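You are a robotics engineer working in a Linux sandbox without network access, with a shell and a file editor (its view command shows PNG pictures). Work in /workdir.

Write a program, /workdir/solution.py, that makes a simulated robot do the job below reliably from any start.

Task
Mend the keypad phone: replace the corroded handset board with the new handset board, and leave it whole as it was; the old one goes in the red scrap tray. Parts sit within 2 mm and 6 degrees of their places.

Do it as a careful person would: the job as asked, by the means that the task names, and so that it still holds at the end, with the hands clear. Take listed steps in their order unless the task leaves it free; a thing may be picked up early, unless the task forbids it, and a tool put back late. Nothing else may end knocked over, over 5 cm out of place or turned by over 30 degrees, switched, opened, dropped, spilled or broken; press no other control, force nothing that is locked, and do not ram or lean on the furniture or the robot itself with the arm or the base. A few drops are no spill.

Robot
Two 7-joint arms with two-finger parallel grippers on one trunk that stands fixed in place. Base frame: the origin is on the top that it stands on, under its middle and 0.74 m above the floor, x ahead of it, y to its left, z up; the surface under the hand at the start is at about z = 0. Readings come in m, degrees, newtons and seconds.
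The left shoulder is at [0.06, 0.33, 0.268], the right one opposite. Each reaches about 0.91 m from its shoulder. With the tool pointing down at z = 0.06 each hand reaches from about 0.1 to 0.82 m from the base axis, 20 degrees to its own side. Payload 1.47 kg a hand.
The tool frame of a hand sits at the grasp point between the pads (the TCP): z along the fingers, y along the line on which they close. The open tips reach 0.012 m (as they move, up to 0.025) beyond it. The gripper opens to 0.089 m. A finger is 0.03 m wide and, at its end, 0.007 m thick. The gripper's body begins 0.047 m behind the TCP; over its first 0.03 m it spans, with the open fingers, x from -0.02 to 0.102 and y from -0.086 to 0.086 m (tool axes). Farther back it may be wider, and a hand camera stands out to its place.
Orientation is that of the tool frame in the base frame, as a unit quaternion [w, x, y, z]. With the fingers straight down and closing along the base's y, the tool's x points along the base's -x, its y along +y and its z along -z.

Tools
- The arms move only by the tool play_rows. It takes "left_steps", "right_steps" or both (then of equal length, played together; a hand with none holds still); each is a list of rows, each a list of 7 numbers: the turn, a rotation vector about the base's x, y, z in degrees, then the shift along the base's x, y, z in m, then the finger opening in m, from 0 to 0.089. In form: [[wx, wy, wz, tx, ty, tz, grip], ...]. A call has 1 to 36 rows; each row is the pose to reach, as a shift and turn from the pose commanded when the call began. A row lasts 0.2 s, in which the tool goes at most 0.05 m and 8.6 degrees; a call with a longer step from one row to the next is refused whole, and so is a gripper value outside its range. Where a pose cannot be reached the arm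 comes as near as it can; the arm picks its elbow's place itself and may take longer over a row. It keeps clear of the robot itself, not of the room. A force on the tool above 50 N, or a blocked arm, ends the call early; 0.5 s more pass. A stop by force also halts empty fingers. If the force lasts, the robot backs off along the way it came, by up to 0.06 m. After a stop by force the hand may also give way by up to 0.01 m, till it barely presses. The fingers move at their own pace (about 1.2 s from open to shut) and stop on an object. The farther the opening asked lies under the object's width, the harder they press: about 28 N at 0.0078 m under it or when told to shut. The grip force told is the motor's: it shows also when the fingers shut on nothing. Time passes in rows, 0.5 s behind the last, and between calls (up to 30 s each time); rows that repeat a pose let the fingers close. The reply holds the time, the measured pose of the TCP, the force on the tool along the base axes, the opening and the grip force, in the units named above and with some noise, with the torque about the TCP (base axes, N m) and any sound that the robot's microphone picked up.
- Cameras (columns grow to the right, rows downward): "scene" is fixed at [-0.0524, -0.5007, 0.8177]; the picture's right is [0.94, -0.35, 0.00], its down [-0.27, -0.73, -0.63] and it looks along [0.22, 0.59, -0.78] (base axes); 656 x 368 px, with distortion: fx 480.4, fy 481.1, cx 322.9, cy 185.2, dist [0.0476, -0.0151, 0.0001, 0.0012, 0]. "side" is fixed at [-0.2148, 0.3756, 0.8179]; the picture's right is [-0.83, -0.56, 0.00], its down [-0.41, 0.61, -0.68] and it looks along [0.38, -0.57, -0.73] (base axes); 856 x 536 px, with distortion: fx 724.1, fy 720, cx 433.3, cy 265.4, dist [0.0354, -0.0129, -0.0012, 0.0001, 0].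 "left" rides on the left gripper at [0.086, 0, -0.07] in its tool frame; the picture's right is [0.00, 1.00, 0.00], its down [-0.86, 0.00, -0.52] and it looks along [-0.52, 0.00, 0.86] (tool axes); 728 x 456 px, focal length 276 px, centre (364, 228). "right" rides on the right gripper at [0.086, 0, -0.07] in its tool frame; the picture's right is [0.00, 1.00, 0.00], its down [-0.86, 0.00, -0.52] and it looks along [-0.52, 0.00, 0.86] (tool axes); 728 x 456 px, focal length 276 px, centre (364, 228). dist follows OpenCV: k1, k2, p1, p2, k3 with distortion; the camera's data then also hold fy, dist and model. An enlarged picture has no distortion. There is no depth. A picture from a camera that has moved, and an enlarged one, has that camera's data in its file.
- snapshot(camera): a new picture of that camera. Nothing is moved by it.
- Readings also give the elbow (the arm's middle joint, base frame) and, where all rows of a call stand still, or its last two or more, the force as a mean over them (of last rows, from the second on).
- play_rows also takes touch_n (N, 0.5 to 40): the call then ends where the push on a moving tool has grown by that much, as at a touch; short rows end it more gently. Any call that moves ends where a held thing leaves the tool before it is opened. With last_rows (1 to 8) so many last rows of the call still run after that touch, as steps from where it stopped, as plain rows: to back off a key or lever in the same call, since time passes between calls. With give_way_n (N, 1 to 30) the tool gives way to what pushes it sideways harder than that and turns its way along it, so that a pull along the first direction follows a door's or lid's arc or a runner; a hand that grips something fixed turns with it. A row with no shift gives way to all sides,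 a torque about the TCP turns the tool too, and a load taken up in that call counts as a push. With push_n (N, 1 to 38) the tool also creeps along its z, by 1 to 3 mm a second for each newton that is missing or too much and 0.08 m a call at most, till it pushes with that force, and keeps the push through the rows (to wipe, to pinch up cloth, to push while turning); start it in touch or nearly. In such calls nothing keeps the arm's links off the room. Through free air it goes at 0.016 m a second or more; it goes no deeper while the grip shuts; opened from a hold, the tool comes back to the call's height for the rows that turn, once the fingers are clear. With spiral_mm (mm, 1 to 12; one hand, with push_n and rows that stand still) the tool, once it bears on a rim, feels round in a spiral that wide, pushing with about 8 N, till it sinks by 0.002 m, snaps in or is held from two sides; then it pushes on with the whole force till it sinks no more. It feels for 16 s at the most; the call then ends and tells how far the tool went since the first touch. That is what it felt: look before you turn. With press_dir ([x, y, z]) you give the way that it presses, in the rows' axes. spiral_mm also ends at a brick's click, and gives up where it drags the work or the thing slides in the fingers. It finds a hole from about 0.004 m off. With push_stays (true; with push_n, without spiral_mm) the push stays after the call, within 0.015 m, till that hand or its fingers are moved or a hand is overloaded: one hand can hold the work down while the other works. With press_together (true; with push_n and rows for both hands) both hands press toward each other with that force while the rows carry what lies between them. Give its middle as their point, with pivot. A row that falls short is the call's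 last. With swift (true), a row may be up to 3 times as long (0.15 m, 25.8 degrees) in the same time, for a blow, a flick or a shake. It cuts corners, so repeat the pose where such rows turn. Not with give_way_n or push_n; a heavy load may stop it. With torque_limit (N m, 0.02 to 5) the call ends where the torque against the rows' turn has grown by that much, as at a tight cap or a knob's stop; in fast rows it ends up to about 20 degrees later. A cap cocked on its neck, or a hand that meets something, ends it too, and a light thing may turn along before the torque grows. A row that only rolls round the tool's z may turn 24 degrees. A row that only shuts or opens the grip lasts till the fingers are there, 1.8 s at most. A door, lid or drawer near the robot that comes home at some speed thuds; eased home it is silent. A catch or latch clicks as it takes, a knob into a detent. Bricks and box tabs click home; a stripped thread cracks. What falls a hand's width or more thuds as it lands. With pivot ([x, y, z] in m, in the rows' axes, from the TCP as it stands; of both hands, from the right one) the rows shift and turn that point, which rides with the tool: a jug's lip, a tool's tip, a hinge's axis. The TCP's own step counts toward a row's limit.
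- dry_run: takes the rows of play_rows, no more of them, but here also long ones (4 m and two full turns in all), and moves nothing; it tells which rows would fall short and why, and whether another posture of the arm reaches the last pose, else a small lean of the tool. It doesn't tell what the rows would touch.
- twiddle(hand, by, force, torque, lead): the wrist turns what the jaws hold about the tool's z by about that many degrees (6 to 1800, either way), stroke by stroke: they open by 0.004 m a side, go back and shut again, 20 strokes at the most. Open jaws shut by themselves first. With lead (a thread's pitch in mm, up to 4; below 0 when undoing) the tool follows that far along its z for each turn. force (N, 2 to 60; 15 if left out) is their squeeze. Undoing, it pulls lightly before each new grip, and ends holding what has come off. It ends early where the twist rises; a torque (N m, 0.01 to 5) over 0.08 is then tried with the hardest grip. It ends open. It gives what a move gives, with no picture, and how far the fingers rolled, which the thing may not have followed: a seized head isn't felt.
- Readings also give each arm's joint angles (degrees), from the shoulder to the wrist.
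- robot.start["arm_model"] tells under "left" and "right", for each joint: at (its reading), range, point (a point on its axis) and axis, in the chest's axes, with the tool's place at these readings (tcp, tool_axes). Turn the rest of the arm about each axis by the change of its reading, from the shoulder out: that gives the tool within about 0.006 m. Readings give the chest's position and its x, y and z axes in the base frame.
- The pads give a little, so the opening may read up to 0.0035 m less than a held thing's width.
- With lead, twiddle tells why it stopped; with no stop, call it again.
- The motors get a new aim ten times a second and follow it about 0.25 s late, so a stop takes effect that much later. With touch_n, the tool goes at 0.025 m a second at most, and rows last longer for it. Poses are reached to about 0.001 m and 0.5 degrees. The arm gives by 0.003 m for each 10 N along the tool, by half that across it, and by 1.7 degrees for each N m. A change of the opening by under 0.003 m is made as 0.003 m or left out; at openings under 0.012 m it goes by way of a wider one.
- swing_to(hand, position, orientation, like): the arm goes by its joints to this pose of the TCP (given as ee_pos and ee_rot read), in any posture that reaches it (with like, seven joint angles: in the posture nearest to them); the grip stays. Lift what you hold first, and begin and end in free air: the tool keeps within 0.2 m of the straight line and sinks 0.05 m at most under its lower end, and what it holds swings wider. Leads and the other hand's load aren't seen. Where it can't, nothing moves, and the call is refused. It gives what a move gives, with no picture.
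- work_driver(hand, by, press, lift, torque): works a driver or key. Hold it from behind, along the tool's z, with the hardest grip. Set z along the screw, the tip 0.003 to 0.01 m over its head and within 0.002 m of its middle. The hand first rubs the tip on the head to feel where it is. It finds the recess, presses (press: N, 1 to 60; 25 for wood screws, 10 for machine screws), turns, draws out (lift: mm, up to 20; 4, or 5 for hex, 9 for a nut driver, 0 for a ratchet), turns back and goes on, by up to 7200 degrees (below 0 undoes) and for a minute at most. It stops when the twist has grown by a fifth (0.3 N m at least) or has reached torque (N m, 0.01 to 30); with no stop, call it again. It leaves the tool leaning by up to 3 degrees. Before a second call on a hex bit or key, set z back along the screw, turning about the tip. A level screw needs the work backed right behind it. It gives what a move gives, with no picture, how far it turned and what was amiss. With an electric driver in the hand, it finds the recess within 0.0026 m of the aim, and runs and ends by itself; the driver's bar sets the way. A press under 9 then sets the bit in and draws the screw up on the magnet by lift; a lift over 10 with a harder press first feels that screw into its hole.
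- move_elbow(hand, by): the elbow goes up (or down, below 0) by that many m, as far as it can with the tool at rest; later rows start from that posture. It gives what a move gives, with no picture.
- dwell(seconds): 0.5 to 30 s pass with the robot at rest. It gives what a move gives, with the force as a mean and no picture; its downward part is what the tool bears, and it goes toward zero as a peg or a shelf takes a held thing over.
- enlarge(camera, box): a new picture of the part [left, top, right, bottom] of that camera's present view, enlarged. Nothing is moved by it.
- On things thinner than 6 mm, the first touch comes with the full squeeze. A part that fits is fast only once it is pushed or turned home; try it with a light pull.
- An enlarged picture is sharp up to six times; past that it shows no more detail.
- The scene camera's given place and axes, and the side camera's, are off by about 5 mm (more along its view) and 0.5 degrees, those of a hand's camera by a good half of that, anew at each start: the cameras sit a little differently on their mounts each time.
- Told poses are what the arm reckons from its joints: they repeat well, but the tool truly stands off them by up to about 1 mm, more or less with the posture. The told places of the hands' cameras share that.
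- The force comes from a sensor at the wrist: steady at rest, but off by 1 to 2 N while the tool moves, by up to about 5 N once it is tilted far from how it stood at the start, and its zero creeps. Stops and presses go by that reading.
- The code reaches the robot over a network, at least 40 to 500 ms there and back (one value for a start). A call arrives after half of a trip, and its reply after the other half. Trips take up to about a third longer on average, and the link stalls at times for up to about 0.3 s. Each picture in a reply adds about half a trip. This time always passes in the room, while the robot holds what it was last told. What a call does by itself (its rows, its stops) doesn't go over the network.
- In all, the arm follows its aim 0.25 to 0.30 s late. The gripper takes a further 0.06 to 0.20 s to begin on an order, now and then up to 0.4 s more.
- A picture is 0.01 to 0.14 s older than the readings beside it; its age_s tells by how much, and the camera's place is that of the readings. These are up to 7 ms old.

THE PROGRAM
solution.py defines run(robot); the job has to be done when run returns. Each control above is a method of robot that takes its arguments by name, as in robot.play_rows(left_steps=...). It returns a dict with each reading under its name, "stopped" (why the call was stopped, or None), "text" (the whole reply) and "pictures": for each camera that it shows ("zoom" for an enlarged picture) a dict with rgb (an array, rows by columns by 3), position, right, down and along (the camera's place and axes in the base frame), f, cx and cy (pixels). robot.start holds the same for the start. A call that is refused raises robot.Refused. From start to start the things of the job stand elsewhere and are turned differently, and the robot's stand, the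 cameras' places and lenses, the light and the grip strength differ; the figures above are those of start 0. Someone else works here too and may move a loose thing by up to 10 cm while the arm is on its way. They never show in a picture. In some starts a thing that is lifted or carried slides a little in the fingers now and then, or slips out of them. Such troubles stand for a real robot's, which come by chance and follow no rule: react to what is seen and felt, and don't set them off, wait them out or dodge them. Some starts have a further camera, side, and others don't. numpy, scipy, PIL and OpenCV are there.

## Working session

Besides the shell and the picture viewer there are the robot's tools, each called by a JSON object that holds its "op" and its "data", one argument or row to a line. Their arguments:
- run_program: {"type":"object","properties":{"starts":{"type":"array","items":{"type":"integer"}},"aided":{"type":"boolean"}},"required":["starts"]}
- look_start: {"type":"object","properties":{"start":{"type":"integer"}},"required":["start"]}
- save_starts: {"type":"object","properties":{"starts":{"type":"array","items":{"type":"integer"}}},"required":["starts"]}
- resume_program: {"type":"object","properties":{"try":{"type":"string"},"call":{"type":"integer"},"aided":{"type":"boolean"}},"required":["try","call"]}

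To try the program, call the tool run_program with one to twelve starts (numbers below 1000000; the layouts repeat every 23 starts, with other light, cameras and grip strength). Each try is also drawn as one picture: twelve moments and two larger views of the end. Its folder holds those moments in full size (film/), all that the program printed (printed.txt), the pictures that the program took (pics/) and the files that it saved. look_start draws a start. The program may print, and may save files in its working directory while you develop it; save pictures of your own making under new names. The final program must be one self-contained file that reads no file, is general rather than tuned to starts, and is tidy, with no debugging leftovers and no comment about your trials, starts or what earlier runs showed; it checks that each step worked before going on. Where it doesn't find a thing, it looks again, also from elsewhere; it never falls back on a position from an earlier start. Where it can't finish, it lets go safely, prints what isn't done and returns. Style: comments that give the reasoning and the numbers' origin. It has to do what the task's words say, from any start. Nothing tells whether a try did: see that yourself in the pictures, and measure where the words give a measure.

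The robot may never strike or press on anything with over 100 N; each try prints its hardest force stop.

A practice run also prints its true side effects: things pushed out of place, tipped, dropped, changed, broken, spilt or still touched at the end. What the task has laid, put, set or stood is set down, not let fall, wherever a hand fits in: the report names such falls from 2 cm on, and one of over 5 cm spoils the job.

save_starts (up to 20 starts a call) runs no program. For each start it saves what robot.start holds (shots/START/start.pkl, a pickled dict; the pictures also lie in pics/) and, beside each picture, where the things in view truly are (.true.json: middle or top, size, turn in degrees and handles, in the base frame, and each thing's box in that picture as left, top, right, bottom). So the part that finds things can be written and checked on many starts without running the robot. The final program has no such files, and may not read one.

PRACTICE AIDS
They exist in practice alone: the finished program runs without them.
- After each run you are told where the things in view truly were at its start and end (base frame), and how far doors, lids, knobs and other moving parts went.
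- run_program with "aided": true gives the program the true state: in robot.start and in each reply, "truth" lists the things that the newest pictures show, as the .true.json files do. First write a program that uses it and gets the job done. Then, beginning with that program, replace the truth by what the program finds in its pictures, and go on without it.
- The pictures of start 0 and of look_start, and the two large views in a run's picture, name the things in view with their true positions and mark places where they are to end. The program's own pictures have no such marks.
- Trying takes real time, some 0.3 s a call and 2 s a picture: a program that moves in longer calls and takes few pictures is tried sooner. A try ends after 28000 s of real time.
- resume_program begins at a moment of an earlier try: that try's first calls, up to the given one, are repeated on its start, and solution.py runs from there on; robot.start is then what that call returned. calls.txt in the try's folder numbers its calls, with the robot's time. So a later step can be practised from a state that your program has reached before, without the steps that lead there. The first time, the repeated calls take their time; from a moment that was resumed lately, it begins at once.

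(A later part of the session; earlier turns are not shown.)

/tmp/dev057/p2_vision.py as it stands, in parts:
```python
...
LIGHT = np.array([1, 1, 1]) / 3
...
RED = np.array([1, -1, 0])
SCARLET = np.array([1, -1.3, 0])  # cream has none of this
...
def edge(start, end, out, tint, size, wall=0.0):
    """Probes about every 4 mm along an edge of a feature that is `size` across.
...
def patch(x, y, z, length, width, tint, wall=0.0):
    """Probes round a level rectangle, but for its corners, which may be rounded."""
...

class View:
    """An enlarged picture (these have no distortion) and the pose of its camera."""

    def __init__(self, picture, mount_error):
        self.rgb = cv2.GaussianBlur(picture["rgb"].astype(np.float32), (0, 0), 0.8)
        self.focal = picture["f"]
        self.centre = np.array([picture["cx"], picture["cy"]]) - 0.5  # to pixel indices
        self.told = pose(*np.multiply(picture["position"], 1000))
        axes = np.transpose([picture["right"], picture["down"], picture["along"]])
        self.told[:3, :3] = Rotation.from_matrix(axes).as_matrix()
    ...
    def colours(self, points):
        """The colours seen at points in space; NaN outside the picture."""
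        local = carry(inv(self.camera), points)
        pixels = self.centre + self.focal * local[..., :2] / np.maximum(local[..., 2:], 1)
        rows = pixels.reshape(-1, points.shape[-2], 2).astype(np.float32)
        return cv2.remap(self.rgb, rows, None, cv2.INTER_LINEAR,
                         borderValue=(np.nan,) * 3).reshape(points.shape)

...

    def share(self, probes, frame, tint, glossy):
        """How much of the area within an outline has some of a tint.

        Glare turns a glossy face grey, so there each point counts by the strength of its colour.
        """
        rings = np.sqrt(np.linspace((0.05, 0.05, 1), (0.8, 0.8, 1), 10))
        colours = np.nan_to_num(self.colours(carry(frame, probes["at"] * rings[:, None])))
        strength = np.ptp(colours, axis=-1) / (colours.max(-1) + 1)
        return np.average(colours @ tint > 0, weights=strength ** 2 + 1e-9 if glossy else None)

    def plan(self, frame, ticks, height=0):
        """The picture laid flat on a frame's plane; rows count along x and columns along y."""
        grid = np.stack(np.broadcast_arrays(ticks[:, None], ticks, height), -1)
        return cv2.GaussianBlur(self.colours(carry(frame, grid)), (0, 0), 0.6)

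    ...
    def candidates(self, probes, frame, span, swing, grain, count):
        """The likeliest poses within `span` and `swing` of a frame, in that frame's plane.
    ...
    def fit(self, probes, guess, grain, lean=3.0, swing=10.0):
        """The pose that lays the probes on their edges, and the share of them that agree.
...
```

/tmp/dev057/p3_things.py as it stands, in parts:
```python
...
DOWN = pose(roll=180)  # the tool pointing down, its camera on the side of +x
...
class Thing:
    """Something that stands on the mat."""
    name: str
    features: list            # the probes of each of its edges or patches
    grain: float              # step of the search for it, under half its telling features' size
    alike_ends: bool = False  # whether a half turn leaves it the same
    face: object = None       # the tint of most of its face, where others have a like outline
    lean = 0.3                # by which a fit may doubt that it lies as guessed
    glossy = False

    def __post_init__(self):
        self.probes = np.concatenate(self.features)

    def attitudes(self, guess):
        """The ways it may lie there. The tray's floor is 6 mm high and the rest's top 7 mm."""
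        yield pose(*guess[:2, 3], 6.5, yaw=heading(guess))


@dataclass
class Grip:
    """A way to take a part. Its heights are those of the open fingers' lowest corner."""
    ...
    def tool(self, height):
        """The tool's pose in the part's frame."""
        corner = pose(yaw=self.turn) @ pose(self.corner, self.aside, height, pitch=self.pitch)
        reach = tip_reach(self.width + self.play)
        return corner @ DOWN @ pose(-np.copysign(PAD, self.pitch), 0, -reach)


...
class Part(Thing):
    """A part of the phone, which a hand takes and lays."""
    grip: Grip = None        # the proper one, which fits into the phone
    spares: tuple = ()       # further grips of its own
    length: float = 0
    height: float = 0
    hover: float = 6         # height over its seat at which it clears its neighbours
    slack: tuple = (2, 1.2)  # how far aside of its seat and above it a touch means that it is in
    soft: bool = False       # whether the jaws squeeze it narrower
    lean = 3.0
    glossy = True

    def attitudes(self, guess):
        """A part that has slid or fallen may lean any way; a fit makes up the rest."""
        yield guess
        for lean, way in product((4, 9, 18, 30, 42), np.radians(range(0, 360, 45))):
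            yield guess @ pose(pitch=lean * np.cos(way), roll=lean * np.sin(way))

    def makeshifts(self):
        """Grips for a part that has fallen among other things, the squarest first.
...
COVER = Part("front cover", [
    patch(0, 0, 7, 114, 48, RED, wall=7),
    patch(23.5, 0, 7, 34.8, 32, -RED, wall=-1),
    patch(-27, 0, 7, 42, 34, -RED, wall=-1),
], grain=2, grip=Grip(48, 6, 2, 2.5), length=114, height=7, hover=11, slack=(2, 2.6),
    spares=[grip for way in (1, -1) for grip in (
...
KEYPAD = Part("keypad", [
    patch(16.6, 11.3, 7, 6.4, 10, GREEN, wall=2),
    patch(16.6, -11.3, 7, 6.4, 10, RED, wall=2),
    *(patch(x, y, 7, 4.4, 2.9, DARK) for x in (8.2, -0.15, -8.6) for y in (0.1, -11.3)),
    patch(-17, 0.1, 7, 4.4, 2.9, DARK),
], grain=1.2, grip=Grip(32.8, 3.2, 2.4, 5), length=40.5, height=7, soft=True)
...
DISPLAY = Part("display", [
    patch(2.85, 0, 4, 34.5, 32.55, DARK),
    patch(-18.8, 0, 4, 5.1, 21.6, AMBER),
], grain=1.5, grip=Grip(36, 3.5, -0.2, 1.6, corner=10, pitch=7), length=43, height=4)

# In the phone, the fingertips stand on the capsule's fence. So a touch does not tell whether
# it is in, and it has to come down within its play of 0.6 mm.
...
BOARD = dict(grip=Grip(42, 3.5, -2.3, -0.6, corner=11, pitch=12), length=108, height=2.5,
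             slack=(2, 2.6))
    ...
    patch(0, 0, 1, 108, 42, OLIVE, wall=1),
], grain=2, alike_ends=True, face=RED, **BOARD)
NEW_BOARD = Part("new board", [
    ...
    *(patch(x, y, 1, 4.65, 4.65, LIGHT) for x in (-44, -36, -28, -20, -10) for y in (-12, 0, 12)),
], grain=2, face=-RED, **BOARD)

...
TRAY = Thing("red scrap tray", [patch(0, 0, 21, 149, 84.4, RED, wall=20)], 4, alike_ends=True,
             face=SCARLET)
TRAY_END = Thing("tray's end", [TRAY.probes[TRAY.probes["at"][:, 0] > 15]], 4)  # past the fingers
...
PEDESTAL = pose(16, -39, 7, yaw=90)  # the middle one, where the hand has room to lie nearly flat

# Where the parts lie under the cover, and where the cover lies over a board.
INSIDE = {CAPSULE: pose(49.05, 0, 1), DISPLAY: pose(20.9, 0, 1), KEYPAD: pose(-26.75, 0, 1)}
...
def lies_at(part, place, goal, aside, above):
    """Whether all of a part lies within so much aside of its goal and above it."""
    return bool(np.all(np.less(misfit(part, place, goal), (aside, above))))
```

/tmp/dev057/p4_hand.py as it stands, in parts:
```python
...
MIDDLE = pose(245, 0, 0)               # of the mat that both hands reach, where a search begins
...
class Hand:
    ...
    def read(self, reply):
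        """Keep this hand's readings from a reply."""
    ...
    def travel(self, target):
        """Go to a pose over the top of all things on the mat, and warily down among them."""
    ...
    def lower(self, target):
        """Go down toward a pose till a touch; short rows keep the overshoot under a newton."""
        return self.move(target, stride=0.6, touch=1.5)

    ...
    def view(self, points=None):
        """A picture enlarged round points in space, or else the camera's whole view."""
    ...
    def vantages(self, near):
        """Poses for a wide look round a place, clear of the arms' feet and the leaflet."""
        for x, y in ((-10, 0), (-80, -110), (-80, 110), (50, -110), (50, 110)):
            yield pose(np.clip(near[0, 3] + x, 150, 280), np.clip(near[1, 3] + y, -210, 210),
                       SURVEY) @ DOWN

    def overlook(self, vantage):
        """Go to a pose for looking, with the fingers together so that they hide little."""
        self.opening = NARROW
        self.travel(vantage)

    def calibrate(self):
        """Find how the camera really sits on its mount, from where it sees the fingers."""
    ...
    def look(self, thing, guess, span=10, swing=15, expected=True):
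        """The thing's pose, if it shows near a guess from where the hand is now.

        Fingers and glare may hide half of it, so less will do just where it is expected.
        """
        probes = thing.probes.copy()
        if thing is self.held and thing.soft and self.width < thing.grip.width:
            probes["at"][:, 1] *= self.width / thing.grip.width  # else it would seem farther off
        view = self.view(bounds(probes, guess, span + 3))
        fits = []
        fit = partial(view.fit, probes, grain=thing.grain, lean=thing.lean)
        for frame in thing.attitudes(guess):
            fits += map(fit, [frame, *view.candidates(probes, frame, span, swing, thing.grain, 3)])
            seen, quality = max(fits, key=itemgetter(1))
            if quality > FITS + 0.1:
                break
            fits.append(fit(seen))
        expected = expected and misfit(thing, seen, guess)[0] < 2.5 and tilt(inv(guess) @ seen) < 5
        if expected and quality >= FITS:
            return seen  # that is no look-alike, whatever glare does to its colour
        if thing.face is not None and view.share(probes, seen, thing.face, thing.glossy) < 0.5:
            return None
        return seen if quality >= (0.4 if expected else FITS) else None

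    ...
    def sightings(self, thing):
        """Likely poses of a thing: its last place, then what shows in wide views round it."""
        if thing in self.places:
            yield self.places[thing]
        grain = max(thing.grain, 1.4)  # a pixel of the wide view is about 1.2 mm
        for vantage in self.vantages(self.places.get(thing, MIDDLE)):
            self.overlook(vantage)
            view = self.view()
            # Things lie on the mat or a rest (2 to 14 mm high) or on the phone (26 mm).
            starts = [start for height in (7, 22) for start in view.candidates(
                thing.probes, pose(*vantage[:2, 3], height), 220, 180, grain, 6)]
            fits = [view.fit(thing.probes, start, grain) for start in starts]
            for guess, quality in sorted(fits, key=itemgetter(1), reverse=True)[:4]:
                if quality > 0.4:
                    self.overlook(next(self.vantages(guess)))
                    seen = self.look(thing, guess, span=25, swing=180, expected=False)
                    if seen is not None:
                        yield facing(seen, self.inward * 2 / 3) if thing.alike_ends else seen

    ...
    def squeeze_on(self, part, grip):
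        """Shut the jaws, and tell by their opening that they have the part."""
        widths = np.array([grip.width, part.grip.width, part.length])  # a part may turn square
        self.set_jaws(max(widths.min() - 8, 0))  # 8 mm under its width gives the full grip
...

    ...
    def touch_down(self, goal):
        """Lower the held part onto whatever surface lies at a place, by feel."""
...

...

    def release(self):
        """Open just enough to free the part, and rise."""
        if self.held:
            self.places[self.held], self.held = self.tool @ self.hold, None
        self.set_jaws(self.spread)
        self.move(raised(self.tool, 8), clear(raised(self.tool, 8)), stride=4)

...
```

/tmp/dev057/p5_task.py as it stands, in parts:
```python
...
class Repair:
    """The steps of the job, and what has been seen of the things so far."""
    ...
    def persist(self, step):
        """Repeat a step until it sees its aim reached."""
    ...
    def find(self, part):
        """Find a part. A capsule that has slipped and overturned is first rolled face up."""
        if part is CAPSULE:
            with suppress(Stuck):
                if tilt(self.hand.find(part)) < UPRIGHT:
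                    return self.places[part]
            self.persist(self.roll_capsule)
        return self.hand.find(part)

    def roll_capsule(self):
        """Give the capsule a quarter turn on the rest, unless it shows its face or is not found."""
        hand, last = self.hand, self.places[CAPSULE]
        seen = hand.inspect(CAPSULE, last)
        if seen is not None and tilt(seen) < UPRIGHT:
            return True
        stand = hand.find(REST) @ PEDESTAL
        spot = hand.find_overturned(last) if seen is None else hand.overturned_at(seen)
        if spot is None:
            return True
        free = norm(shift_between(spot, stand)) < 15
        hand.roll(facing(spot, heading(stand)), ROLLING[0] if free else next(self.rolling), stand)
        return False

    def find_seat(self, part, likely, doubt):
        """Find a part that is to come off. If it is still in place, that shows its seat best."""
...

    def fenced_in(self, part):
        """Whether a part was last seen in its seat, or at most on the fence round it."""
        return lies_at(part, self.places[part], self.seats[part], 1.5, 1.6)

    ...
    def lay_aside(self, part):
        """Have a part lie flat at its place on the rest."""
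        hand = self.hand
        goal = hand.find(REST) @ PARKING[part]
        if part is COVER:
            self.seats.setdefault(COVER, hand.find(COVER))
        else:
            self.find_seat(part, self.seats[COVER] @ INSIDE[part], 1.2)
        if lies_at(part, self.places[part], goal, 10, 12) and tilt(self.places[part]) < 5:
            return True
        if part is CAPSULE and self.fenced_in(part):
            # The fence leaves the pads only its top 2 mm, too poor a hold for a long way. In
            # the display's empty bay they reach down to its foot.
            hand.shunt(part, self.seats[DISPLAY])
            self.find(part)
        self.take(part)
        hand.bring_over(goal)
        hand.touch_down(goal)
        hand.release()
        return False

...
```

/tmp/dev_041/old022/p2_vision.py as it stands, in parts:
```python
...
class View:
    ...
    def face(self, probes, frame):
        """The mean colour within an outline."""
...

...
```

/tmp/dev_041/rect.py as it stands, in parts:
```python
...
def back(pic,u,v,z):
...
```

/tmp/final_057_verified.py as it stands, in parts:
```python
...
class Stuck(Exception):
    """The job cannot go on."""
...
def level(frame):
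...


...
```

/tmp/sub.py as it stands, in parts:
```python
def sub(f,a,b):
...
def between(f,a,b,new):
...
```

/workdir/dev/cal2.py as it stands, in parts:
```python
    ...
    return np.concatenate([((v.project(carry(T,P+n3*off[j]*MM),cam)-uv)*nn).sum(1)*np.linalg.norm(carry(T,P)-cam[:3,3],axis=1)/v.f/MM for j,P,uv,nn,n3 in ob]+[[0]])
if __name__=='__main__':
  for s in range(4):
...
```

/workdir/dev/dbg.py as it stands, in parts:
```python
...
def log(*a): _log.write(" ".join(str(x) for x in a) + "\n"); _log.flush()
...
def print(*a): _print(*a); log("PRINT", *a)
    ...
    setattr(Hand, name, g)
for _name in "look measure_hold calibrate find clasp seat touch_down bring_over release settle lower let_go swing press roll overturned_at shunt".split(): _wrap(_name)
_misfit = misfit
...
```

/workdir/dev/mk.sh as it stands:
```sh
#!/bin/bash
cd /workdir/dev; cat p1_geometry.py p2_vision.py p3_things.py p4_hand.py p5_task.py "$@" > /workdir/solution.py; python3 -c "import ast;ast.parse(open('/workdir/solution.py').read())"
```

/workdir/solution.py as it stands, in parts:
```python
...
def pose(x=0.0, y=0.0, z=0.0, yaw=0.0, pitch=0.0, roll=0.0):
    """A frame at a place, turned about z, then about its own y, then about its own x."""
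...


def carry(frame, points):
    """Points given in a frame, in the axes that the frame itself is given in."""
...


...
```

View /tmp/drops.png

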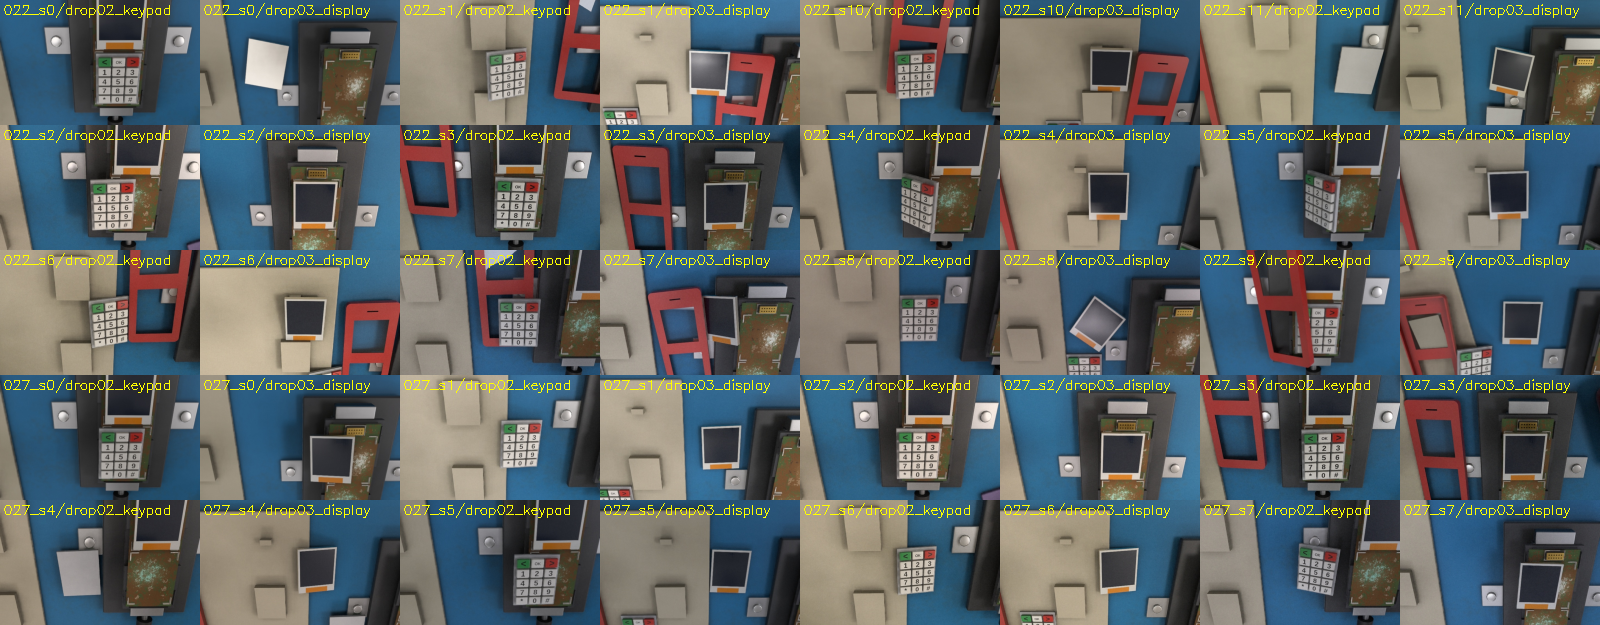

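```bash
cd /workdir/dev; python3 - <<'EOF'
exec(open('/tmp/sub.py').read())
# ---- vision
between('p2_vision.py', '    def share(self', '    def plan(self', '''    def inside(self, probes, frame):
        """The colours within an outline, on rings that keep a tenth of its size off its edge."""
        rings = np.sqrt(np.linspace((0.05, 0.05, 1), (0.8, 0.8, 1), 10))
        return np.nan_to_num(self.colours(carry(frame, probes["at"] * rings[:, None])))

''')
sub('p2_vision.py', '''class View:
''', '''def mostly(tint, colours, glossy=True):
    """Whether most colours have some of a tint.

    Glare turns a glossy face grey, so there each point counts by the strength of its colour.
    """
    strength = np.ptp(colours, axis=-1) / (colours.max(-1) + 1)
    return np.average(colours @ tint > 0, weights=strength ** 2 + 1e-9 if glossy else None) >= 0.5


def all_grey(colours):
    """Whether no colour is strong: a colour cast gives up to 0.2, the mat or a key over 0.6."""
    return np.ptp(colours, axis=-1).max() < 0.4 * np.median(colours)


class View:
''')
# ---- things
sub('p3_things.py', '''    face: object = None       # the tint of most of its face, where others have a like outline
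    lean = 0.3                # by which a fit may doubt that it lies as guessed
    glossy = False
''', '''    face: object = None       # a test of the colours on it, where others have a like outline
    lean = 0.3                # by which a fit may doubt that it lies as guessed
''')
sub('p3_things.py', '''        self.probes = np.concatenate(self.features)

''', '''        self.probes = np.concatenate(self.features)

    def has_its_face(self, view, frame):
        """Whether what shows within its outline at a pose may be this thing."""
        return self.face is None or self.face(view.inside(self.probes, frame))

''')
sub('p3_things.py', '''    lean = 3.0
    glossy = True
''', '''    lean = 3.0
''')
sub('p3_things.py', 'face=RED, **BOARD', 'face=partial(mostly, RED), **BOARD')
sub('p3_things.py', 'face=-RED, **BOARD', 'face=partial(mostly, -RED), **BOARD')
sub('p3_things.py', 'face=SCARLET)', 'face=partial(mostly, SCARLET, glossy=False))')
sub('p3_things.py', '''# In the phone, the fingertips stand on the capsule's fence.''', '''# Face down, either of these two shows a plain pale plate, which is taken by its ends.
BACKS = {part: Part(f"overturned {part.name}", [patch(0, 0, part.height, width, part.length, LIGHT)],
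                    grain=1.5, alike_ends=True, face=all_grey, length=width, height=part.height,
                    grip=Grip(part.length, 7, part.height - 6, part.height - 2))
         for part, width in ((KEYPAD, 37), (DISPLAY, 36))}

# In the phone, the fingertips stand on the capsule's fence.''')
# ---- hand
sub('p4_hand.py', '''        if thing.face is not None and view.share(probes, seen, thing.face, thing.glossy) < 0.5:
            return None
''', '''        if not thing.has_its_face(view, seen):
            return None
''')
EOF
./mk.sh; cd ..; cat > /tmp/bk.py <<'EOF'
import sys, json, time, glob, pickle
exec(open('/workdir/solution.py').read())
def un(T):
    a = Rotation.from_matrix(T[:3, :3]).as_euler("ZYX", degrees=True)
    return "(%.1f %.1f %.1f|%.0f %.0f %.0f)" % (*T[:3, 3], *a)
def load(f):
    if f.endswith('.pkl'):
        p, e = pickle.load(open(f, 'rb')); p['rgb'] = cv2.imread(f[:-4]+'.jpg')[:, :, ::-1]; return View(p, e)
    p = json.load(open(f)); p['rgb'] = cv2.imread(f[:-5]+'.png')[:, :, ::-1]; return View(p, np.eye(4))
def wide(v, B, swing=90, count=12):
    starts = [s for h in (7, 22) for s in v.candidates(B.probes, pose(170, 20, h), 220, swing, 1.5, count)]
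    fits = [v.fit(B.probes, s, 1.5) for s in starts]
    def g(a):
        c = v.inside(B.probes, a); return np.ptp(c, axis=-1).max()/(np.median(c)+1e-9)
    fits.sort(key=lambda f: (B.has_its_face(v, f[0]), f[1]), reverse=True)
    return ["%s q%.2f g%.2f" % (un(a), q, g(a)) for a, q in fits[:4]]
if __name__ == '__main__':
  R='runs/057_start311/pics/'
  for n in (313, 324, 335, 346, 357):
    print(n, *wide(load(R+'%d_zoom.json'%n), BACKS[KEYPAD]), sep='  ')
  for run_, P in (('022_start0', DISPLAY), ('022_start11', KEYPAD), ('027_start4', KEYPAD)):
    L = open('runs/%s/log.txt'%run_).read(); import re
    d = [int(x) for x in re.findall(r'#(\d+) ', L[L.index('DROP '+P.name):])[:1]][0]
    k = 0
    for f in sorted(glob.glob('runs/%s/v*.pkl'%run_)):
        if int(f[-7:-4]) > d:
            v = load(f)
            if v.focal < 300 and k < 5: k += 1; print(f[5:], *wide(v, BACKS[P]), sep='  ')
EOF
python3 /tmp/bk.py
```

```text
313  (211.7 -1.5 2.1|-0 -0 0) q0.73 g0.20  (148.8 46.5 -20.9|-90 -2 1) q0.73 g0.05  (165.4 39.3 44.7|89 3 -1) q0.60 g0.25  (165.4 39.3 44.7|-91 -3 1) q0.60 g0.25
324  (211.3 4.3 17.2|89 -4 -2) q0.93 g0.13  (137.1 2.5 7.9|90 1 3) q0.83 g0.39  (137.1 2.5 7.9|-90 -1 -3) q0.83 g0.39  (146.3 -1.6 30.5|1 2 -2) q0.83 g0.38
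335  (210.1 -2.4 16.1|89 1 1) q0.90 g0.13  (210.1 -2.4 16.1|-91 -1 -1) q0.90 g0.13  (159.8 53.7 28.2|88 -0 4) q0.90 g0.05  (159.8 53.7 28.2|-92 0 -4) q0.90 g0.05
346  (211.3 2.8 21.9|89 -3 -3) q0.93 g0.38  (211.5 2.7 22.1|89 -2 -3) q0.93 g0.38  (211.5 2.7 22.1|-91 2 3) q0.93 g0.38  (212.6 -0.3 27.3|2 6 -12) q0.93 g0.36
357  (-8.6 144.9 32.0|1 3 -1) q0.80 g0.21  (162.7 51.7 23.8|89 2 3) q0.77 g0.05  (162.7 51.7 23.8|-91 -2 -3) q0.77 g0.05  (206.4 -9.8 4.4|-1 1 0) q0.73 g0.09
022_start0/v133.pkl  (225.4 73.4 9.4|79 0 1) q1.00 g0.11  (225.5 73.4 9.4|-101 -0 -1) q1.00 g0.11  (225.5 73.4 9.5|79 -0 1) q1.00 g0.11  (225.5 73.4 9.5|-101 0 -1) q1.00 g0.11
022_start0/v143.pkl  (223.8 72.1 6.5|78 -1 2) q1.00 g0.10  (223.8 72.1 6.4|-102 1 -2) q1.00 g0.10  (223.8 72.1 6.6|78 -1 2) q1.00 g0.10  (223.8 72.1 6.5|-102 1 -2) q1.00 g0.10
022_start0/v153.pkl  (223.3 73.2 4.3|79 2 2) q1.00 g0.08  (223.3 73.2 4.3|-101 -2 -2) q1.00 g0.08  (223.3 73.3 4.4|79 2 2) q1.00 g0.08  (223.3 73.3 4.4|-101 -2 -2) q1.00 g0.08
022_start0/v163.pkl  (226.4 71.6 7.9|78 0 3) q1.00 g0.08  (226.4 71.6 7.9|-102 -0 -3) q1.00 g0.08  (226.5 71.5 8.2|78 1 3) q1.00 g0.08  (226.5 71.5 8.1|-102 -0 -3) q1.00 g0.08
022_start0/v173.pkl  (226.7 75.9 9.3|79 1 2) q1.00 g0.10  (226.7 75.9 9.4|-101 -1 -2) q1.00 g0.10  (226.9 76.1 9.7|79 1 2) q1.00 g0.10  (226.9 76.2 9.8|-101 -0 -2) q1.00 g0.10
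022_start11/v086.pkl  (167.5 73.5 22.6|83 -7 2) q1.00 g0.08  (167.5 73.5 22.8|-97 7 -2) q1.00 g0.08  (212.9 9.3 36.3|89 -5 1) q1.00 g0.22  (212.9 9.3 36.3|-91 5 -1) q1.00 g0.22
022_start11/v090.pkl  (164.3 64.6 14.1|86 0 7) q0.93 g0.08  (164.3 64.6 14.1|-94 -0 -7) q0.93 g0.08  (164.6 64.6 14.8|86 0 7) q0.90 g0.08  (164.5 64.5 14.6|-94 -1 -7) q0.90 g0.08
022_start11/v099.pkl  (167.4 74.3 23.2|83 -7 2) q1.00 g0.09  (167.5 74.4 23.4|-97 7 -2) q1.00 g0.09  (212.8 10.1 36.6|-91 5 -1) q1.00 g0.23  (212.8 10.1 36.6|89 -5 1) q1.00 g0.23
022_start11/v103.pkl  (46.3 -151.1 -0.1|88 -1 -1) q0.90 g0.37  (164.6 64.5 14.9|86 0 6) q0.90 g0.08  (164.5 64.4 14.7|-94 -0 -6) q0.90 g0.08  (164.4 64.4 5.1|86 1 -0) q0.77 g0.08
022_start11/v110.pkl  (167.3 73.6 22.5|83 -7 2) q1.00 g0.09  (167.4 73.7 22.7|-97 7 -2) q1.00 g0.09  (212.7 9.0 35.6|89 -5 1) q1.00 g0.23  (212.7 9.0 35.6|-91 5 -1) q1.00 g0.23
027_start4/v089.pkl  (166.4 69.6 19.4|89 -8 5) q1.00 g0.06  (166.4 69.6 19.4|-91 8 -5) q1.00 g0.06  (166.5 69.7 19.7|89 -8 5) q1.00 g0.06  (166.5 69.7 19.7|-91 8 -5) q1.00 g0.06
027_start4/v095.pkl  (165.8 61.3 17.6|95 8 4) q1.00 g0.06  (165.8 61.3 17.6|-85 -8 -4) q1.00 g0.06  (166.0 61.1 18.0|-85 -9 -4) q1.00 g0.06  (166.0 61.1 18.0|95 9 4) q1.00 g0.06
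027_start4/v103.pkl  (167.7 76.3 22.0|89 -6 1) q1.00 g0.07  (167.7 76.3 22.0|-91 6 -1) q1.00 g0.07  (213.9 12.7 36.3|90 -4 -0) q1.00 g0.18  (213.9 12.7 36.3|-90 4 0) q1.00 g0.18
027_start4/v105.pkl  (166.2 62.7 11.4|94 5 4) q1.00 g0.06  (166.2 62.7 11.4|-86 -5 -4) q1.00 g0.06  (166.4 62.7 11.8|-86 -5 -4) q1.00 g0.06  (166.4 62.6 11.9|94 5 4) q1.00 g0.06
027_start4/v115.pkl  (170.2 73.6 17.0|88 -4 2) q1.00 g0.07  (170.2 73.6 17.0|-92 4 -2) q1.00 g0.07  (170.6 74.0 17.7|-92 4 -1) q1.00 g0.07  (170.6 74.0 17.7|88 -4 1) q1.00 g0.07
```

```bash
cd /workdir; cat > /tmp/bk2.py <<'EOF'
exec(open('/tmp/bk.py').read().split("if __name__")[0])
import re
def stats(v, B, a):
    c = v.inside(B.probes, a).reshape(-1, 3); m = np.median(c, 0); d = np.abs(c - m).max(1) / (m.mean()+1e-9)
    return "g%.2f d90 %.2f d100 %.2f sd %.2f L%.0f" % (np.ptp(c, axis=-1).max()/(np.median(c)+1e-9), np.percentile(d, 90), d.max(), c.std(0).max()/(c.mean()+1e-9), m.mean())
def wide(v, B, true):
    starts = [s for h in (7, 22) for s in v.candidates(B.probes, pose(170, 20, h), 220, 90, 1.5, 12)]
    fits = sorted([v.fit(B.probes, s, 1.5) for s in starts], key=itemgetter(1), reverse=True)
    seen = []
    for a, q in fits:
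        if q > 0.6 and all(norm(a[:2, 3]-b) > 12 for b in seen):
            seen.append(a[:2, 3]); print('   ', 'TRUE ' if norm(a[:2, 3]-true) < 20 else 'false', un(a), 'q%.2f'%q, stats(v, B, a))
R='runs/057_start311/pics/'
for n in (313, 324, 335, 346, 357):
    print(n); wide(load(R+'%d_zoom.json'%n), BACKS[KEYPAD], (156, 43))
for f, P, t in (('022_start0/v133', DISPLAY, (225, 73)), ('022_start11/v086', KEYPAD, (165, 68)), ('022_start11/v103', KEYPAD, (165, 68)), ('027_start4/v103', KEYPAD, (165, 68)), ('027_start4/v089', DISPLAY, (165, 68))):
    print(f); wide(load('runs/%s.pkl'%f), BACKS[P], t)
EOF
python3 /tmp/bk2.py
```

```text
313
    false (211.7 1.0 20.5|90 3 -6) q0.93 g0.55 d90 1.10 d100 2.64 sd 0.54 L46
    false (137.0 3.7 8.1|91 2 2) q0.80 g0.50 d90 0.93 d100 1.60 sd 0.42 L71
    false (177.4 2.1 23.8|1 -5 -2) q0.80 g1.65 d90 1.51 d100 1.68 sd 0.53 L69
    TRUE  (148.8 46.5 -20.9|-90 -2 1) q0.73 g0.05 d90 0.02 d100 0.09 sd 0.01 L145
    false (197.2 1.8 24.0|90 0 0) q0.67 g2.70 d90 2.50 d100 2.71 sd 0.68 L48
324
    false (210.9 -3.3 36.5|90 8 2) q1.00 g0.81 d90 0.58 d100 0.84 sd 0.27 L120
    false (177.1 1.4 22.5|-2 -4 5) q0.93 g0.89 d90 1.25 d100 1.36 sd 0.41 L97
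    false (137.1 2.5 7.9|90 1 3) q0.83 g0.39 d90 0.76 d100 1.24 sd 0.36 L89
    false (171.5 12.3 1.2|88 -4 -3) q0.80 g0.91 d90 1.24 d100 1.34 sd 0.41 L96
    false (201.8 9.2 1.6|-0 -0 -0) q0.73 g0.80 d90 0.72 d100 0.83 sd 0.28 L122
    false (223.1 8.8 2.7|0 -0 -0) q0.70 g0.87 d90 0.52 d100 0.71 sd 0.27 L114
    false (-30.2 -70.8 18.6|0 1 0) q0.70 g0.22 d90 0.22 d100 0.33 sd 0.11 L131
335
    false (210.5 11.1 36.9|89 -6 2) q1.00 g0.59 d90 0.39 d100 0.48 sd 0.23 L172
    false (210.1 -2.4 16.1|89 1 1) q0.90 g0.13 d90 0.40 d100 0.49 sd 0.22 L170
    TRUE  (159.8 53.7 28.2|88 -0 4) q0.90 g0.05 d90 0.02 d100 0.05 sd 0.01 L148
    false (174.7 0.1 16.6|1 -0 -3) q0.90 g0.85 d90 0.83 d100 1.16 sd 0.35 L118
    false (-29.2 148.2 19.3|-0 0 -0) q0.77 g0.20 d90 0.12 d100 0.17 sd 0.07 L143
    false (200.8 -12.3 -0.2|-0 0 1) q0.73 g0.60 d90 0.39 d100 0.51 sd 0.23 L171
    false (222.3 -12.6 -0.7|0 0 1) q0.70 g0.76 d90 0.51 d100 0.82 sd 0.27 L167
    false (-10.5 147.6 38.8|-88 -1 -1) q0.67 g0.20 d90 0.12 d100 0.35 sd 0.07 L142
    false (195.4 -0.2 19.4|90 -0 0) q0.63 g0.62 d90 0.44 d100 0.62 sd 0.27 L161
346
    false (211.3 2.8 21.9|89 -3 -3) q0.93 g0.38 d90 0.70 d100 1.40 sd 0.33 L87
    false (166.7 12.1 2.4|-92 4 5) q0.83 g1.30 d90 1.32 d100 1.47 sd 0.46 L88
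    false (145.5 0.9 24.4|-0 2 0) q0.83 g0.46 d90 0.85 d100 1.34 sd 0.38 L87
    false (133.2 3.7 5.9|89 -1 1) q0.80 g0.46 d90 0.76 d100 1.30 sd 0.38 L89
    false (235.4 5.5 12.8|2 1 -5) q0.80 g0.74 d90 0.68 d100 0.90 sd 0.42 L113
    false (177.7 1.7 22.9|-3 -5 4) q0.80 g1.29 d90 1.28 d100 1.46 sd 0.46 L89
    false (196.7 8.5 4.0|-0 0 -0) q0.73 g1.62 d90 1.37 d100 1.52 sd 0.48 L83
    TRUE  (161.2 31.7 21.2|1 2 -1) q0.67 g0.28 d90 0.63 d100 0.88 sd 0.36 L160
357
    false (213.7 10.1 35.9|88 -4 2) q1.00 g1.62 d90 1.24 d100 1.52 sd 0.43 L76
    false (174.7 0.8 18.6|2 -3 -3) q0.93 g1.29 d90 1.22 d100 1.32 sd 0.44 L84
    false (133.9 -1.6 7.4|89 -1 -0) q0.80 g0.43 d90 0.66 d100 1.21 sd 0.35 L83
    false (-8.6 144.9 32.0|1 3 -1) q0.80 g0.21 d90 0.18 d100 0.22 sd 0.08 L129
    TRUE  (162.7 51.7 23.8|89 2 3) q0.77 g0.05 d90 0.02 d100 0.27 sd 0.02 L150
    false (196.9 -9.1 5.5|0 -0 0) q0.73 g1.72 d90 1.49 d100 1.64 sd 0.49 L72
    false (238.8 -11.8 -0.4|0 -0 -2) q0.73 g1.16 d90 1.19 d100 1.30 sd 0.49 L113
    false (218.0 -10.9 2.4|0 2 0) q0.67 g1.43 d90 0.89 d100 1.61 sd 0.43 L91
    TRUE  (153.9 43.0 2.1|-2 2 -3) q0.63 g0.05 d90 0.02 d100 0.42 sd 0.03 L150
022_start0/v133
    TRUE  (225.4 73.4 9.4|79 0 1) q1.00 g0.11 d90 0.09 d100 0.14 sd 0.06 L218
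    false (151.6 185.6 -9.7|-90 -2 -1) q0.93 g0.56 d90 0.26 d100 0.64 sd 0.17 L165
    false (108.1 -126.5 18.7|80 -3 2) q0.73 g0.52 d90 0.79 d100 1.21 sd 0.35 L84
    false (91.7 127.6 -11.3|-0 -0 0) q0.70 g0.21 d90 0.12 d100 0.27 sd 0.07 L144
    false (132.2 122.6 31.5|90 -1 -0) q0.63 g0.21 d90 0.13 d100 0.26 sd 0.07 L145
    TRUE  (240.1 83.4 50.0|-11 1 -0) q0.63 g0.40 d90 0.84 d100 0.86 sd 0.42 L211
022_start11/v086
    TRUE  (167.5 73.5 22.6|83 -7 2) q1.00 g0.08 d90 0.04 d100 0.12 sd 0.02 L175
    false (212.9 9.3 36.3|89 -5 1) q1.00 g0.22 d90 0.13 d100 0.27 sd 0.06 L249
    false (61.2 -132.1 20.2|-4 1 0) q0.90 g0.26 d90 0.31 d100 0.49 sd 0.16 L130
    false (79.7 -142.1 14.2|-5 -1 -1) q0.87 g0.31 d90 0.52 d100 0.63 sd 0.22 L119
    false (212.6 -4.9 17.6|-90 -1 0) q0.77 g0.10 d90 0.13 d100 0.24 sd 0.06 L250
    false (203.5 -17.0 0.9|-0 1 1) q0.73 g0.23 d90 0.14 d100 0.25 sd 0.07 L249
    TRUE  (151.5 58.9 -12.5|-4 -1 2) q0.73 g0.08 d90 0.05 d100 0.09 sd 0.02 L174
    false (224.7 -17.1 0.5|0 1 1) q0.70 g0.18 d90 0.71 d100 0.85 sd 0.29 L249
022_start11/v103
    false (213.8 -2.1 19.0|90 5 -3) q0.97 g0.64 d90 1.06 d100 2.24 sd 0.47 L61
    false (46.3 -151.1 -0.1|88 -1 -1) q0.90 g0.37 d90 0.56 d100 0.85 sd 0.25 L100
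    TRUE  (164.6 64.5 14.9|86 0 6) q0.90 g0.08 d90 0.07 d100 0.15 sd 0.04 L180
    false (178.9 -0.4 19.8|-1 -4 -3) q0.83 g1.44 d90 0.81 d100 1.29 sd 0.31 L95
    TRUE  (149.4 65.5 -18.8|-4 -0 0) q0.73 g0.08 d90 0.06 d100 0.11 sd 0.03 L180
    false (225.3 -5.6 3.7|-0 -1 0) q0.70 g2.07 d90 2.04 d100 2.42 sd 0.59 L62
027_start4/v103
    TRUE  (167.7 76.3 22.0|89 -6 1) q1.00 g0.07 d90 0.03 d100 0.08 sd 0.02 L160
    false (213.9 12.7 36.3|90 -4 -0) q1.00 g0.18 d90 0.07 d100 0.11 sd 0.03 L235
    false (213.8 -7.0 15.1|-90 -1 1) q0.77 g0.05 d90 0.06 d100 0.10 sd 0.03 L235
    false (-27.0 238.4 30.9|83 -1 1) q0.77 g0.17 d90 0.06 d100 0.16 sd 0.04 L165
    false (205.1 -18.9 1.6|-0 -1 1) q0.73 g0.19 d90 0.07 d100 0.11 sd 0.04 L234
    TRUE  (153.0 57.0 -11.0|1 -2 3) q0.73 g0.07 d90 0.04 d100 0.07 sd 0.02 L160
    false (225.5 -18.6 2.0|-0 1 1) q0.67 g0.17 d90 0.73 d100 0.93 sd 0.32 L236
027_start4/v089
    TRUE  (164.8 67.1 15.6|-89 0 0) q1.00 g0.06 d90 0.04 d100 0.08 sd 0.03 L159
    false (212.8 2.8 30.3|-90 -1 0) q1.00 g0.99 d90 0.61 d100 0.80 sd 0.29 L114
    false (78.2 -159.2 -5.8|93 2 -3) q0.87 g0.43 d90 0.75 d100 1.13 sd 0.31 L83
    false (178.1 -1.3 19.0|-0 1 2) q0.77 g1.25 d90 1.06 d100 1.44 sd 0.37 L84
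    false (201.2 -17.9 -7.3|0 -0 1) q0.73 g1.01 d90 0.66 d100 0.84 sd 0.32 L114
    false (215.3 -17.9 -7.3|-0 0 1) q0.73 g0.09 d90 0.35 d100 0.78 sd 0.24 L112
    false (84.8 -144.0 8.0|-89 1 1) q0.70 g0.43 d90 0.75 d100 1.14 sd 0.30 L83
    false (153.7 -119.2 32.6|90 0 -0) q0.70 g0.44 d90 0.53 d100 0.89 sd 0.26 L100
```

```bash
cd /workdir/dev; python3 - <<'EOF'
exec(open('/tmp/sub.py').read())
between('p2_vision.py', 'def all_grey', 'class View:', '''def plain(colours):
    """Whether colours are all alike: a bare face varies by under a tenth, keys by a quarter."""
    return colours.std(axis=(0, 1)).max() < 0.15 * colours.mean()


''')
sub('p3_things.py', 'face=all_grey', 'face=plain')
sub('p3_things.py', '''# Where the parts lie under the cover''', '''PARKING.update(dict.fromkeys(BACKS.values(), PEDESTAL))

# Where the parts lie under the cover''')
sub('p4_hand.py', '''                thing.probes, pose(*vantage[:2, 3], height), 220, 180, grain, 6)]
            fits = [view.fit(thing.probes, start, grain) for start in starts]
            for guess, quality in sorted(fits, key=itemgetter(1), reverse=True)[:4]:
''', '''                thing.probes, pose(*vantage[:2, 3], height), 220, swing, grain, 12)]
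            fits = [view.fit(thing.probes, start, grain) for start in starts]
            fits.sort(key=lambda fit: (thing.has_its_face(view, fit[0]), fit[1]), reverse=True)
            for guess, quality in fits[:4]:
''')
sub('p4_hand.py', '''        for vantage in self.vantages(self.places.get(thing, MIDDLE)):
''', '''        swing = 90 if thing.alike_ends else 180
        for vantage in self.vantages(self.places.get(thing, MIDDLE)):
''')
sub('p4_hand.py', '''    def release(self):
''', '''    def topple(self, back):
        """Set a plate that has just been found on its edge, leaning so that it falls face up."""
        place, grip = level(self.places[back]), replace(back.grip, corner=12, pitch=35)
        self.opening = self.spread = grip.width + grip.play
        self.travel(place @ grip.tool(back.height + 3))
        self.lower(place @ grip.tool(grip.depth))
        self.squeeze_on(back, grip)
        self.held, self.hold = back, inv(self.tool) @ place
        self.touch_down(place @ pose(4, 0, 19, pitch=-106))
        if "DBG" in globals(): DBG(self)
        self.release()

    def release(self):
''')
sub('p5_task.py', '''        """Find a part. A capsule that has slipped and overturned is first rolled face up."""
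''', '''        """Find a part. One that has slipped and overturned is first turned face up."""
        if part in BACKS:
            self.persist(partial(self.turn_up, part))
            return self.places[part]
''')
sub('p5_task.py', '''    def roll_capsule(self):
''', '''    def turn_up(self, part):
        """Have a flat part show its face. If its back shows instead, topple it on the rest."""
        with suppress(Stuck):
            self.hand.find(part)
            return True
        self.persist(partial(self.lay_aside, BACKS[part]))
        self.places[part] = self.places[BACKS[part]]
        self.hand.topple(BACKS[part])
        return False

    def roll_capsule(self):
''')
sub('p5_task.py', '''        return lies_at(part, self.places[part], self.seats[part], 1.5, 1.6)''', '''        return part in self.seats and lies_at(part, self.places[part], self.seats[part], 1.5, 1.6)''')
sub('p5_task.py', '''        else:
            self.find_seat(part, self.seats[COVER] @ INSIDE[part], 1.2)
''', '''        elif part in INSIDE:
            self.find_seat(part, self.seats[COVER] @ INSIDE[part], 1.2)
        else:
            hand.find(part)
''')
EOF
cat > r3.py <<'EOF'

def DBG(h):
    for c in ("scene", "side", h.side):
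        try: cv2.imwrite("top%03d_%s.jpg" % (_n[0], c), h.robot.snapshot(camera=c)["pictures"][c]["rgb"][:, :, ::-1])
        except Exception: pass
def run(robot):
    robot.start['pictures'] = {s: robot.snapshot(camera=s)['pictures'][s] for s in ("left", "right")}
    o = robot.dwell(seconds=0.5); robot.start.update({k: v for k, v in o.items() if k != 'pictures'})
    repair = Repair(robot); h = repair.hand = repair.right
    h.calibrate()
    repair.places[PART] = pose(160, 30, 45)
    find = h.find; first = [1]
    def f(thing):
        if thing is PART and first: first.pop(); raise Stuck("skipped")
        return find(thing)
    h.find = f
    try:
        print("done", un(repair.find(PART)))
    except Exception: log(traceback.format_exc()); print(traceback.format_exc()[-400:])
    h.overlook(pose(200, 140, 190) @ DOWN); DBG(h)
PART = KEYPAD
EOF
sed -i 's/overturned_at shunt/overturned_at shunt topple/' dbg.py; ./mk.sh dbg.py r3.py
```

```text
(no output)
```

{"op": "resume_program", "data": {
  "try": "057_start311",
  "call": 267
}}

```text
start 311: the program ran to its end; ended at 735 s after 144 calls; force stops 0; side effects: none; picture: runs/058_start311/film.png
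truly, at the start (base frame, m): new handset board middle [0.092, -0.117, 0.015], turned -102.0 degrees; keypad middle [0.163, 0.0, 0.031], turned -90.0 degrees; small display middle [0.211, 0.0, 0.029], turned -90.0 degrees; front cover middle [0.19, 0.0, 0.029], turned -90.0 degrees; scrap top [0.245, -0.2, 0.006], turned -79.0 degrees; leaflet middle [0.463, -0.102, 0.133], turned -85.0 degrees; red scrap tray middle [0.245, -0.2, 0.015], turned -79.0 degrees; washer middle [0.247, -0.447, 0.015], turned -90.0 degrees; cream cover rest middle [0.185, 0.185, 0.008], turned -90.0 degrees; washer middle [0.247, -0.492, 0.015], turned -90.0 degrees
truly, at the end (base frame, m): new handset board middle [0.19, 0.0, 0.027], turned -90.0 degrees; keypad middle [0.153, 0.082, 0.005], turned -90.0 degrees; small display middle [0.211, 0.0, 0.029], turned -90.0 degrees; receiver capsule middle [0.239, 0.0, 0.029], turned -89.0 degrees; front cover middle [0.216, 0.239, 0.01], turned -90.0 degrees; corroded handset board middle [0.246, -0.201, 0.007], turned -169.0 degrees; scrap top [0.245, -0.2, 0.006], turned -79.0 degrees; cream cover rest middle [0.185, 0.185, 0.008], turned -90.0 degrees; purple board rest middle [0.084, -0.155, 0.008], turned -102.0 degrees; leaflet middle [0.463, -0.102, 0.133], turned -85.0 degrees; brown return box right front ear middle [0.271, 0.631, 0.002], turned to -0.0 degrees (shut 90.0, open 0.0); mended orange phone middle [0.15, 0.465, 0.008], turned -90.0 degrees; red scrap tray middle [0.245, -0.2, 0.015], turned -79.0 degrees; brown return box inner wall middle [0.15, 0.577, 0.002], turned to -0.0 degrees (shut 90.0, open 0.0); brown return box wall top middle [0.15, 0.605, 0.002], turned to -0.0 degrees (shut 90.0, open 0.0); brown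 return box front wall middle [0.15, 0.632, 0.002], turned to -0.0 degrees (shut 90.0, open 0.0)
truly, parts that move: brown return box right front ear turns from 90 (shut) to 0 (open) degrees: -0 at the start, -0 to -0 on the way, -0 at the end; brown return box inner wall turns from 90 (shut) to 0 (open) degrees: -0 at the start, -0 to -0 on the way, -0 at the end; brown return box wall top turns from 90 (shut) to 0 (open) degrees: -0 at the start, -0 to -0 on the way, -0 at the end; brown return box front wall turns from 90 (shut) to 0 (open) degrees: -0 at the start, -0 to -0 on the way, -0 at the end; brown return box right side turns from 90 (shut) to 0 (open) degrees: 0 at the start, 0 to 0 on the way, 0 at the end; brown return box left front ear turns from 90 (shut) to 0 (open) degrees: -0 at the start, -0 to -0 on the way, -0 at the end
Trying another grip: the fingers do not get down round the overturned keypad.
Trying another grip: the fingers do not get down round the overturned keypad.
Trying another grip: the fingers do not get down round the overturned keypad.
Trying another grip: the fingers do not get down round the overturned keypad.
Trying another grip: the overturned keypad does not show between the fingers.
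Trying again: the overturned keypad has moved.
    if step():
       ~~~~^^
  File "solution.py", line 1015, in lay_aside
    hand.find(part)
    ~~~~~~~~~^^^^^^
  File "solution.py", line 1177, in f
    return find(thing)
  File "solution.py", line 1146, in g
    r = f(self, *a, **k)
  File "solution.py", line 730, in find
    raise Stuck(f"the {thing.name} is nowhere to be seen")
<run_path>.Stuck: the overturned keypad is nowhere to be seen
```

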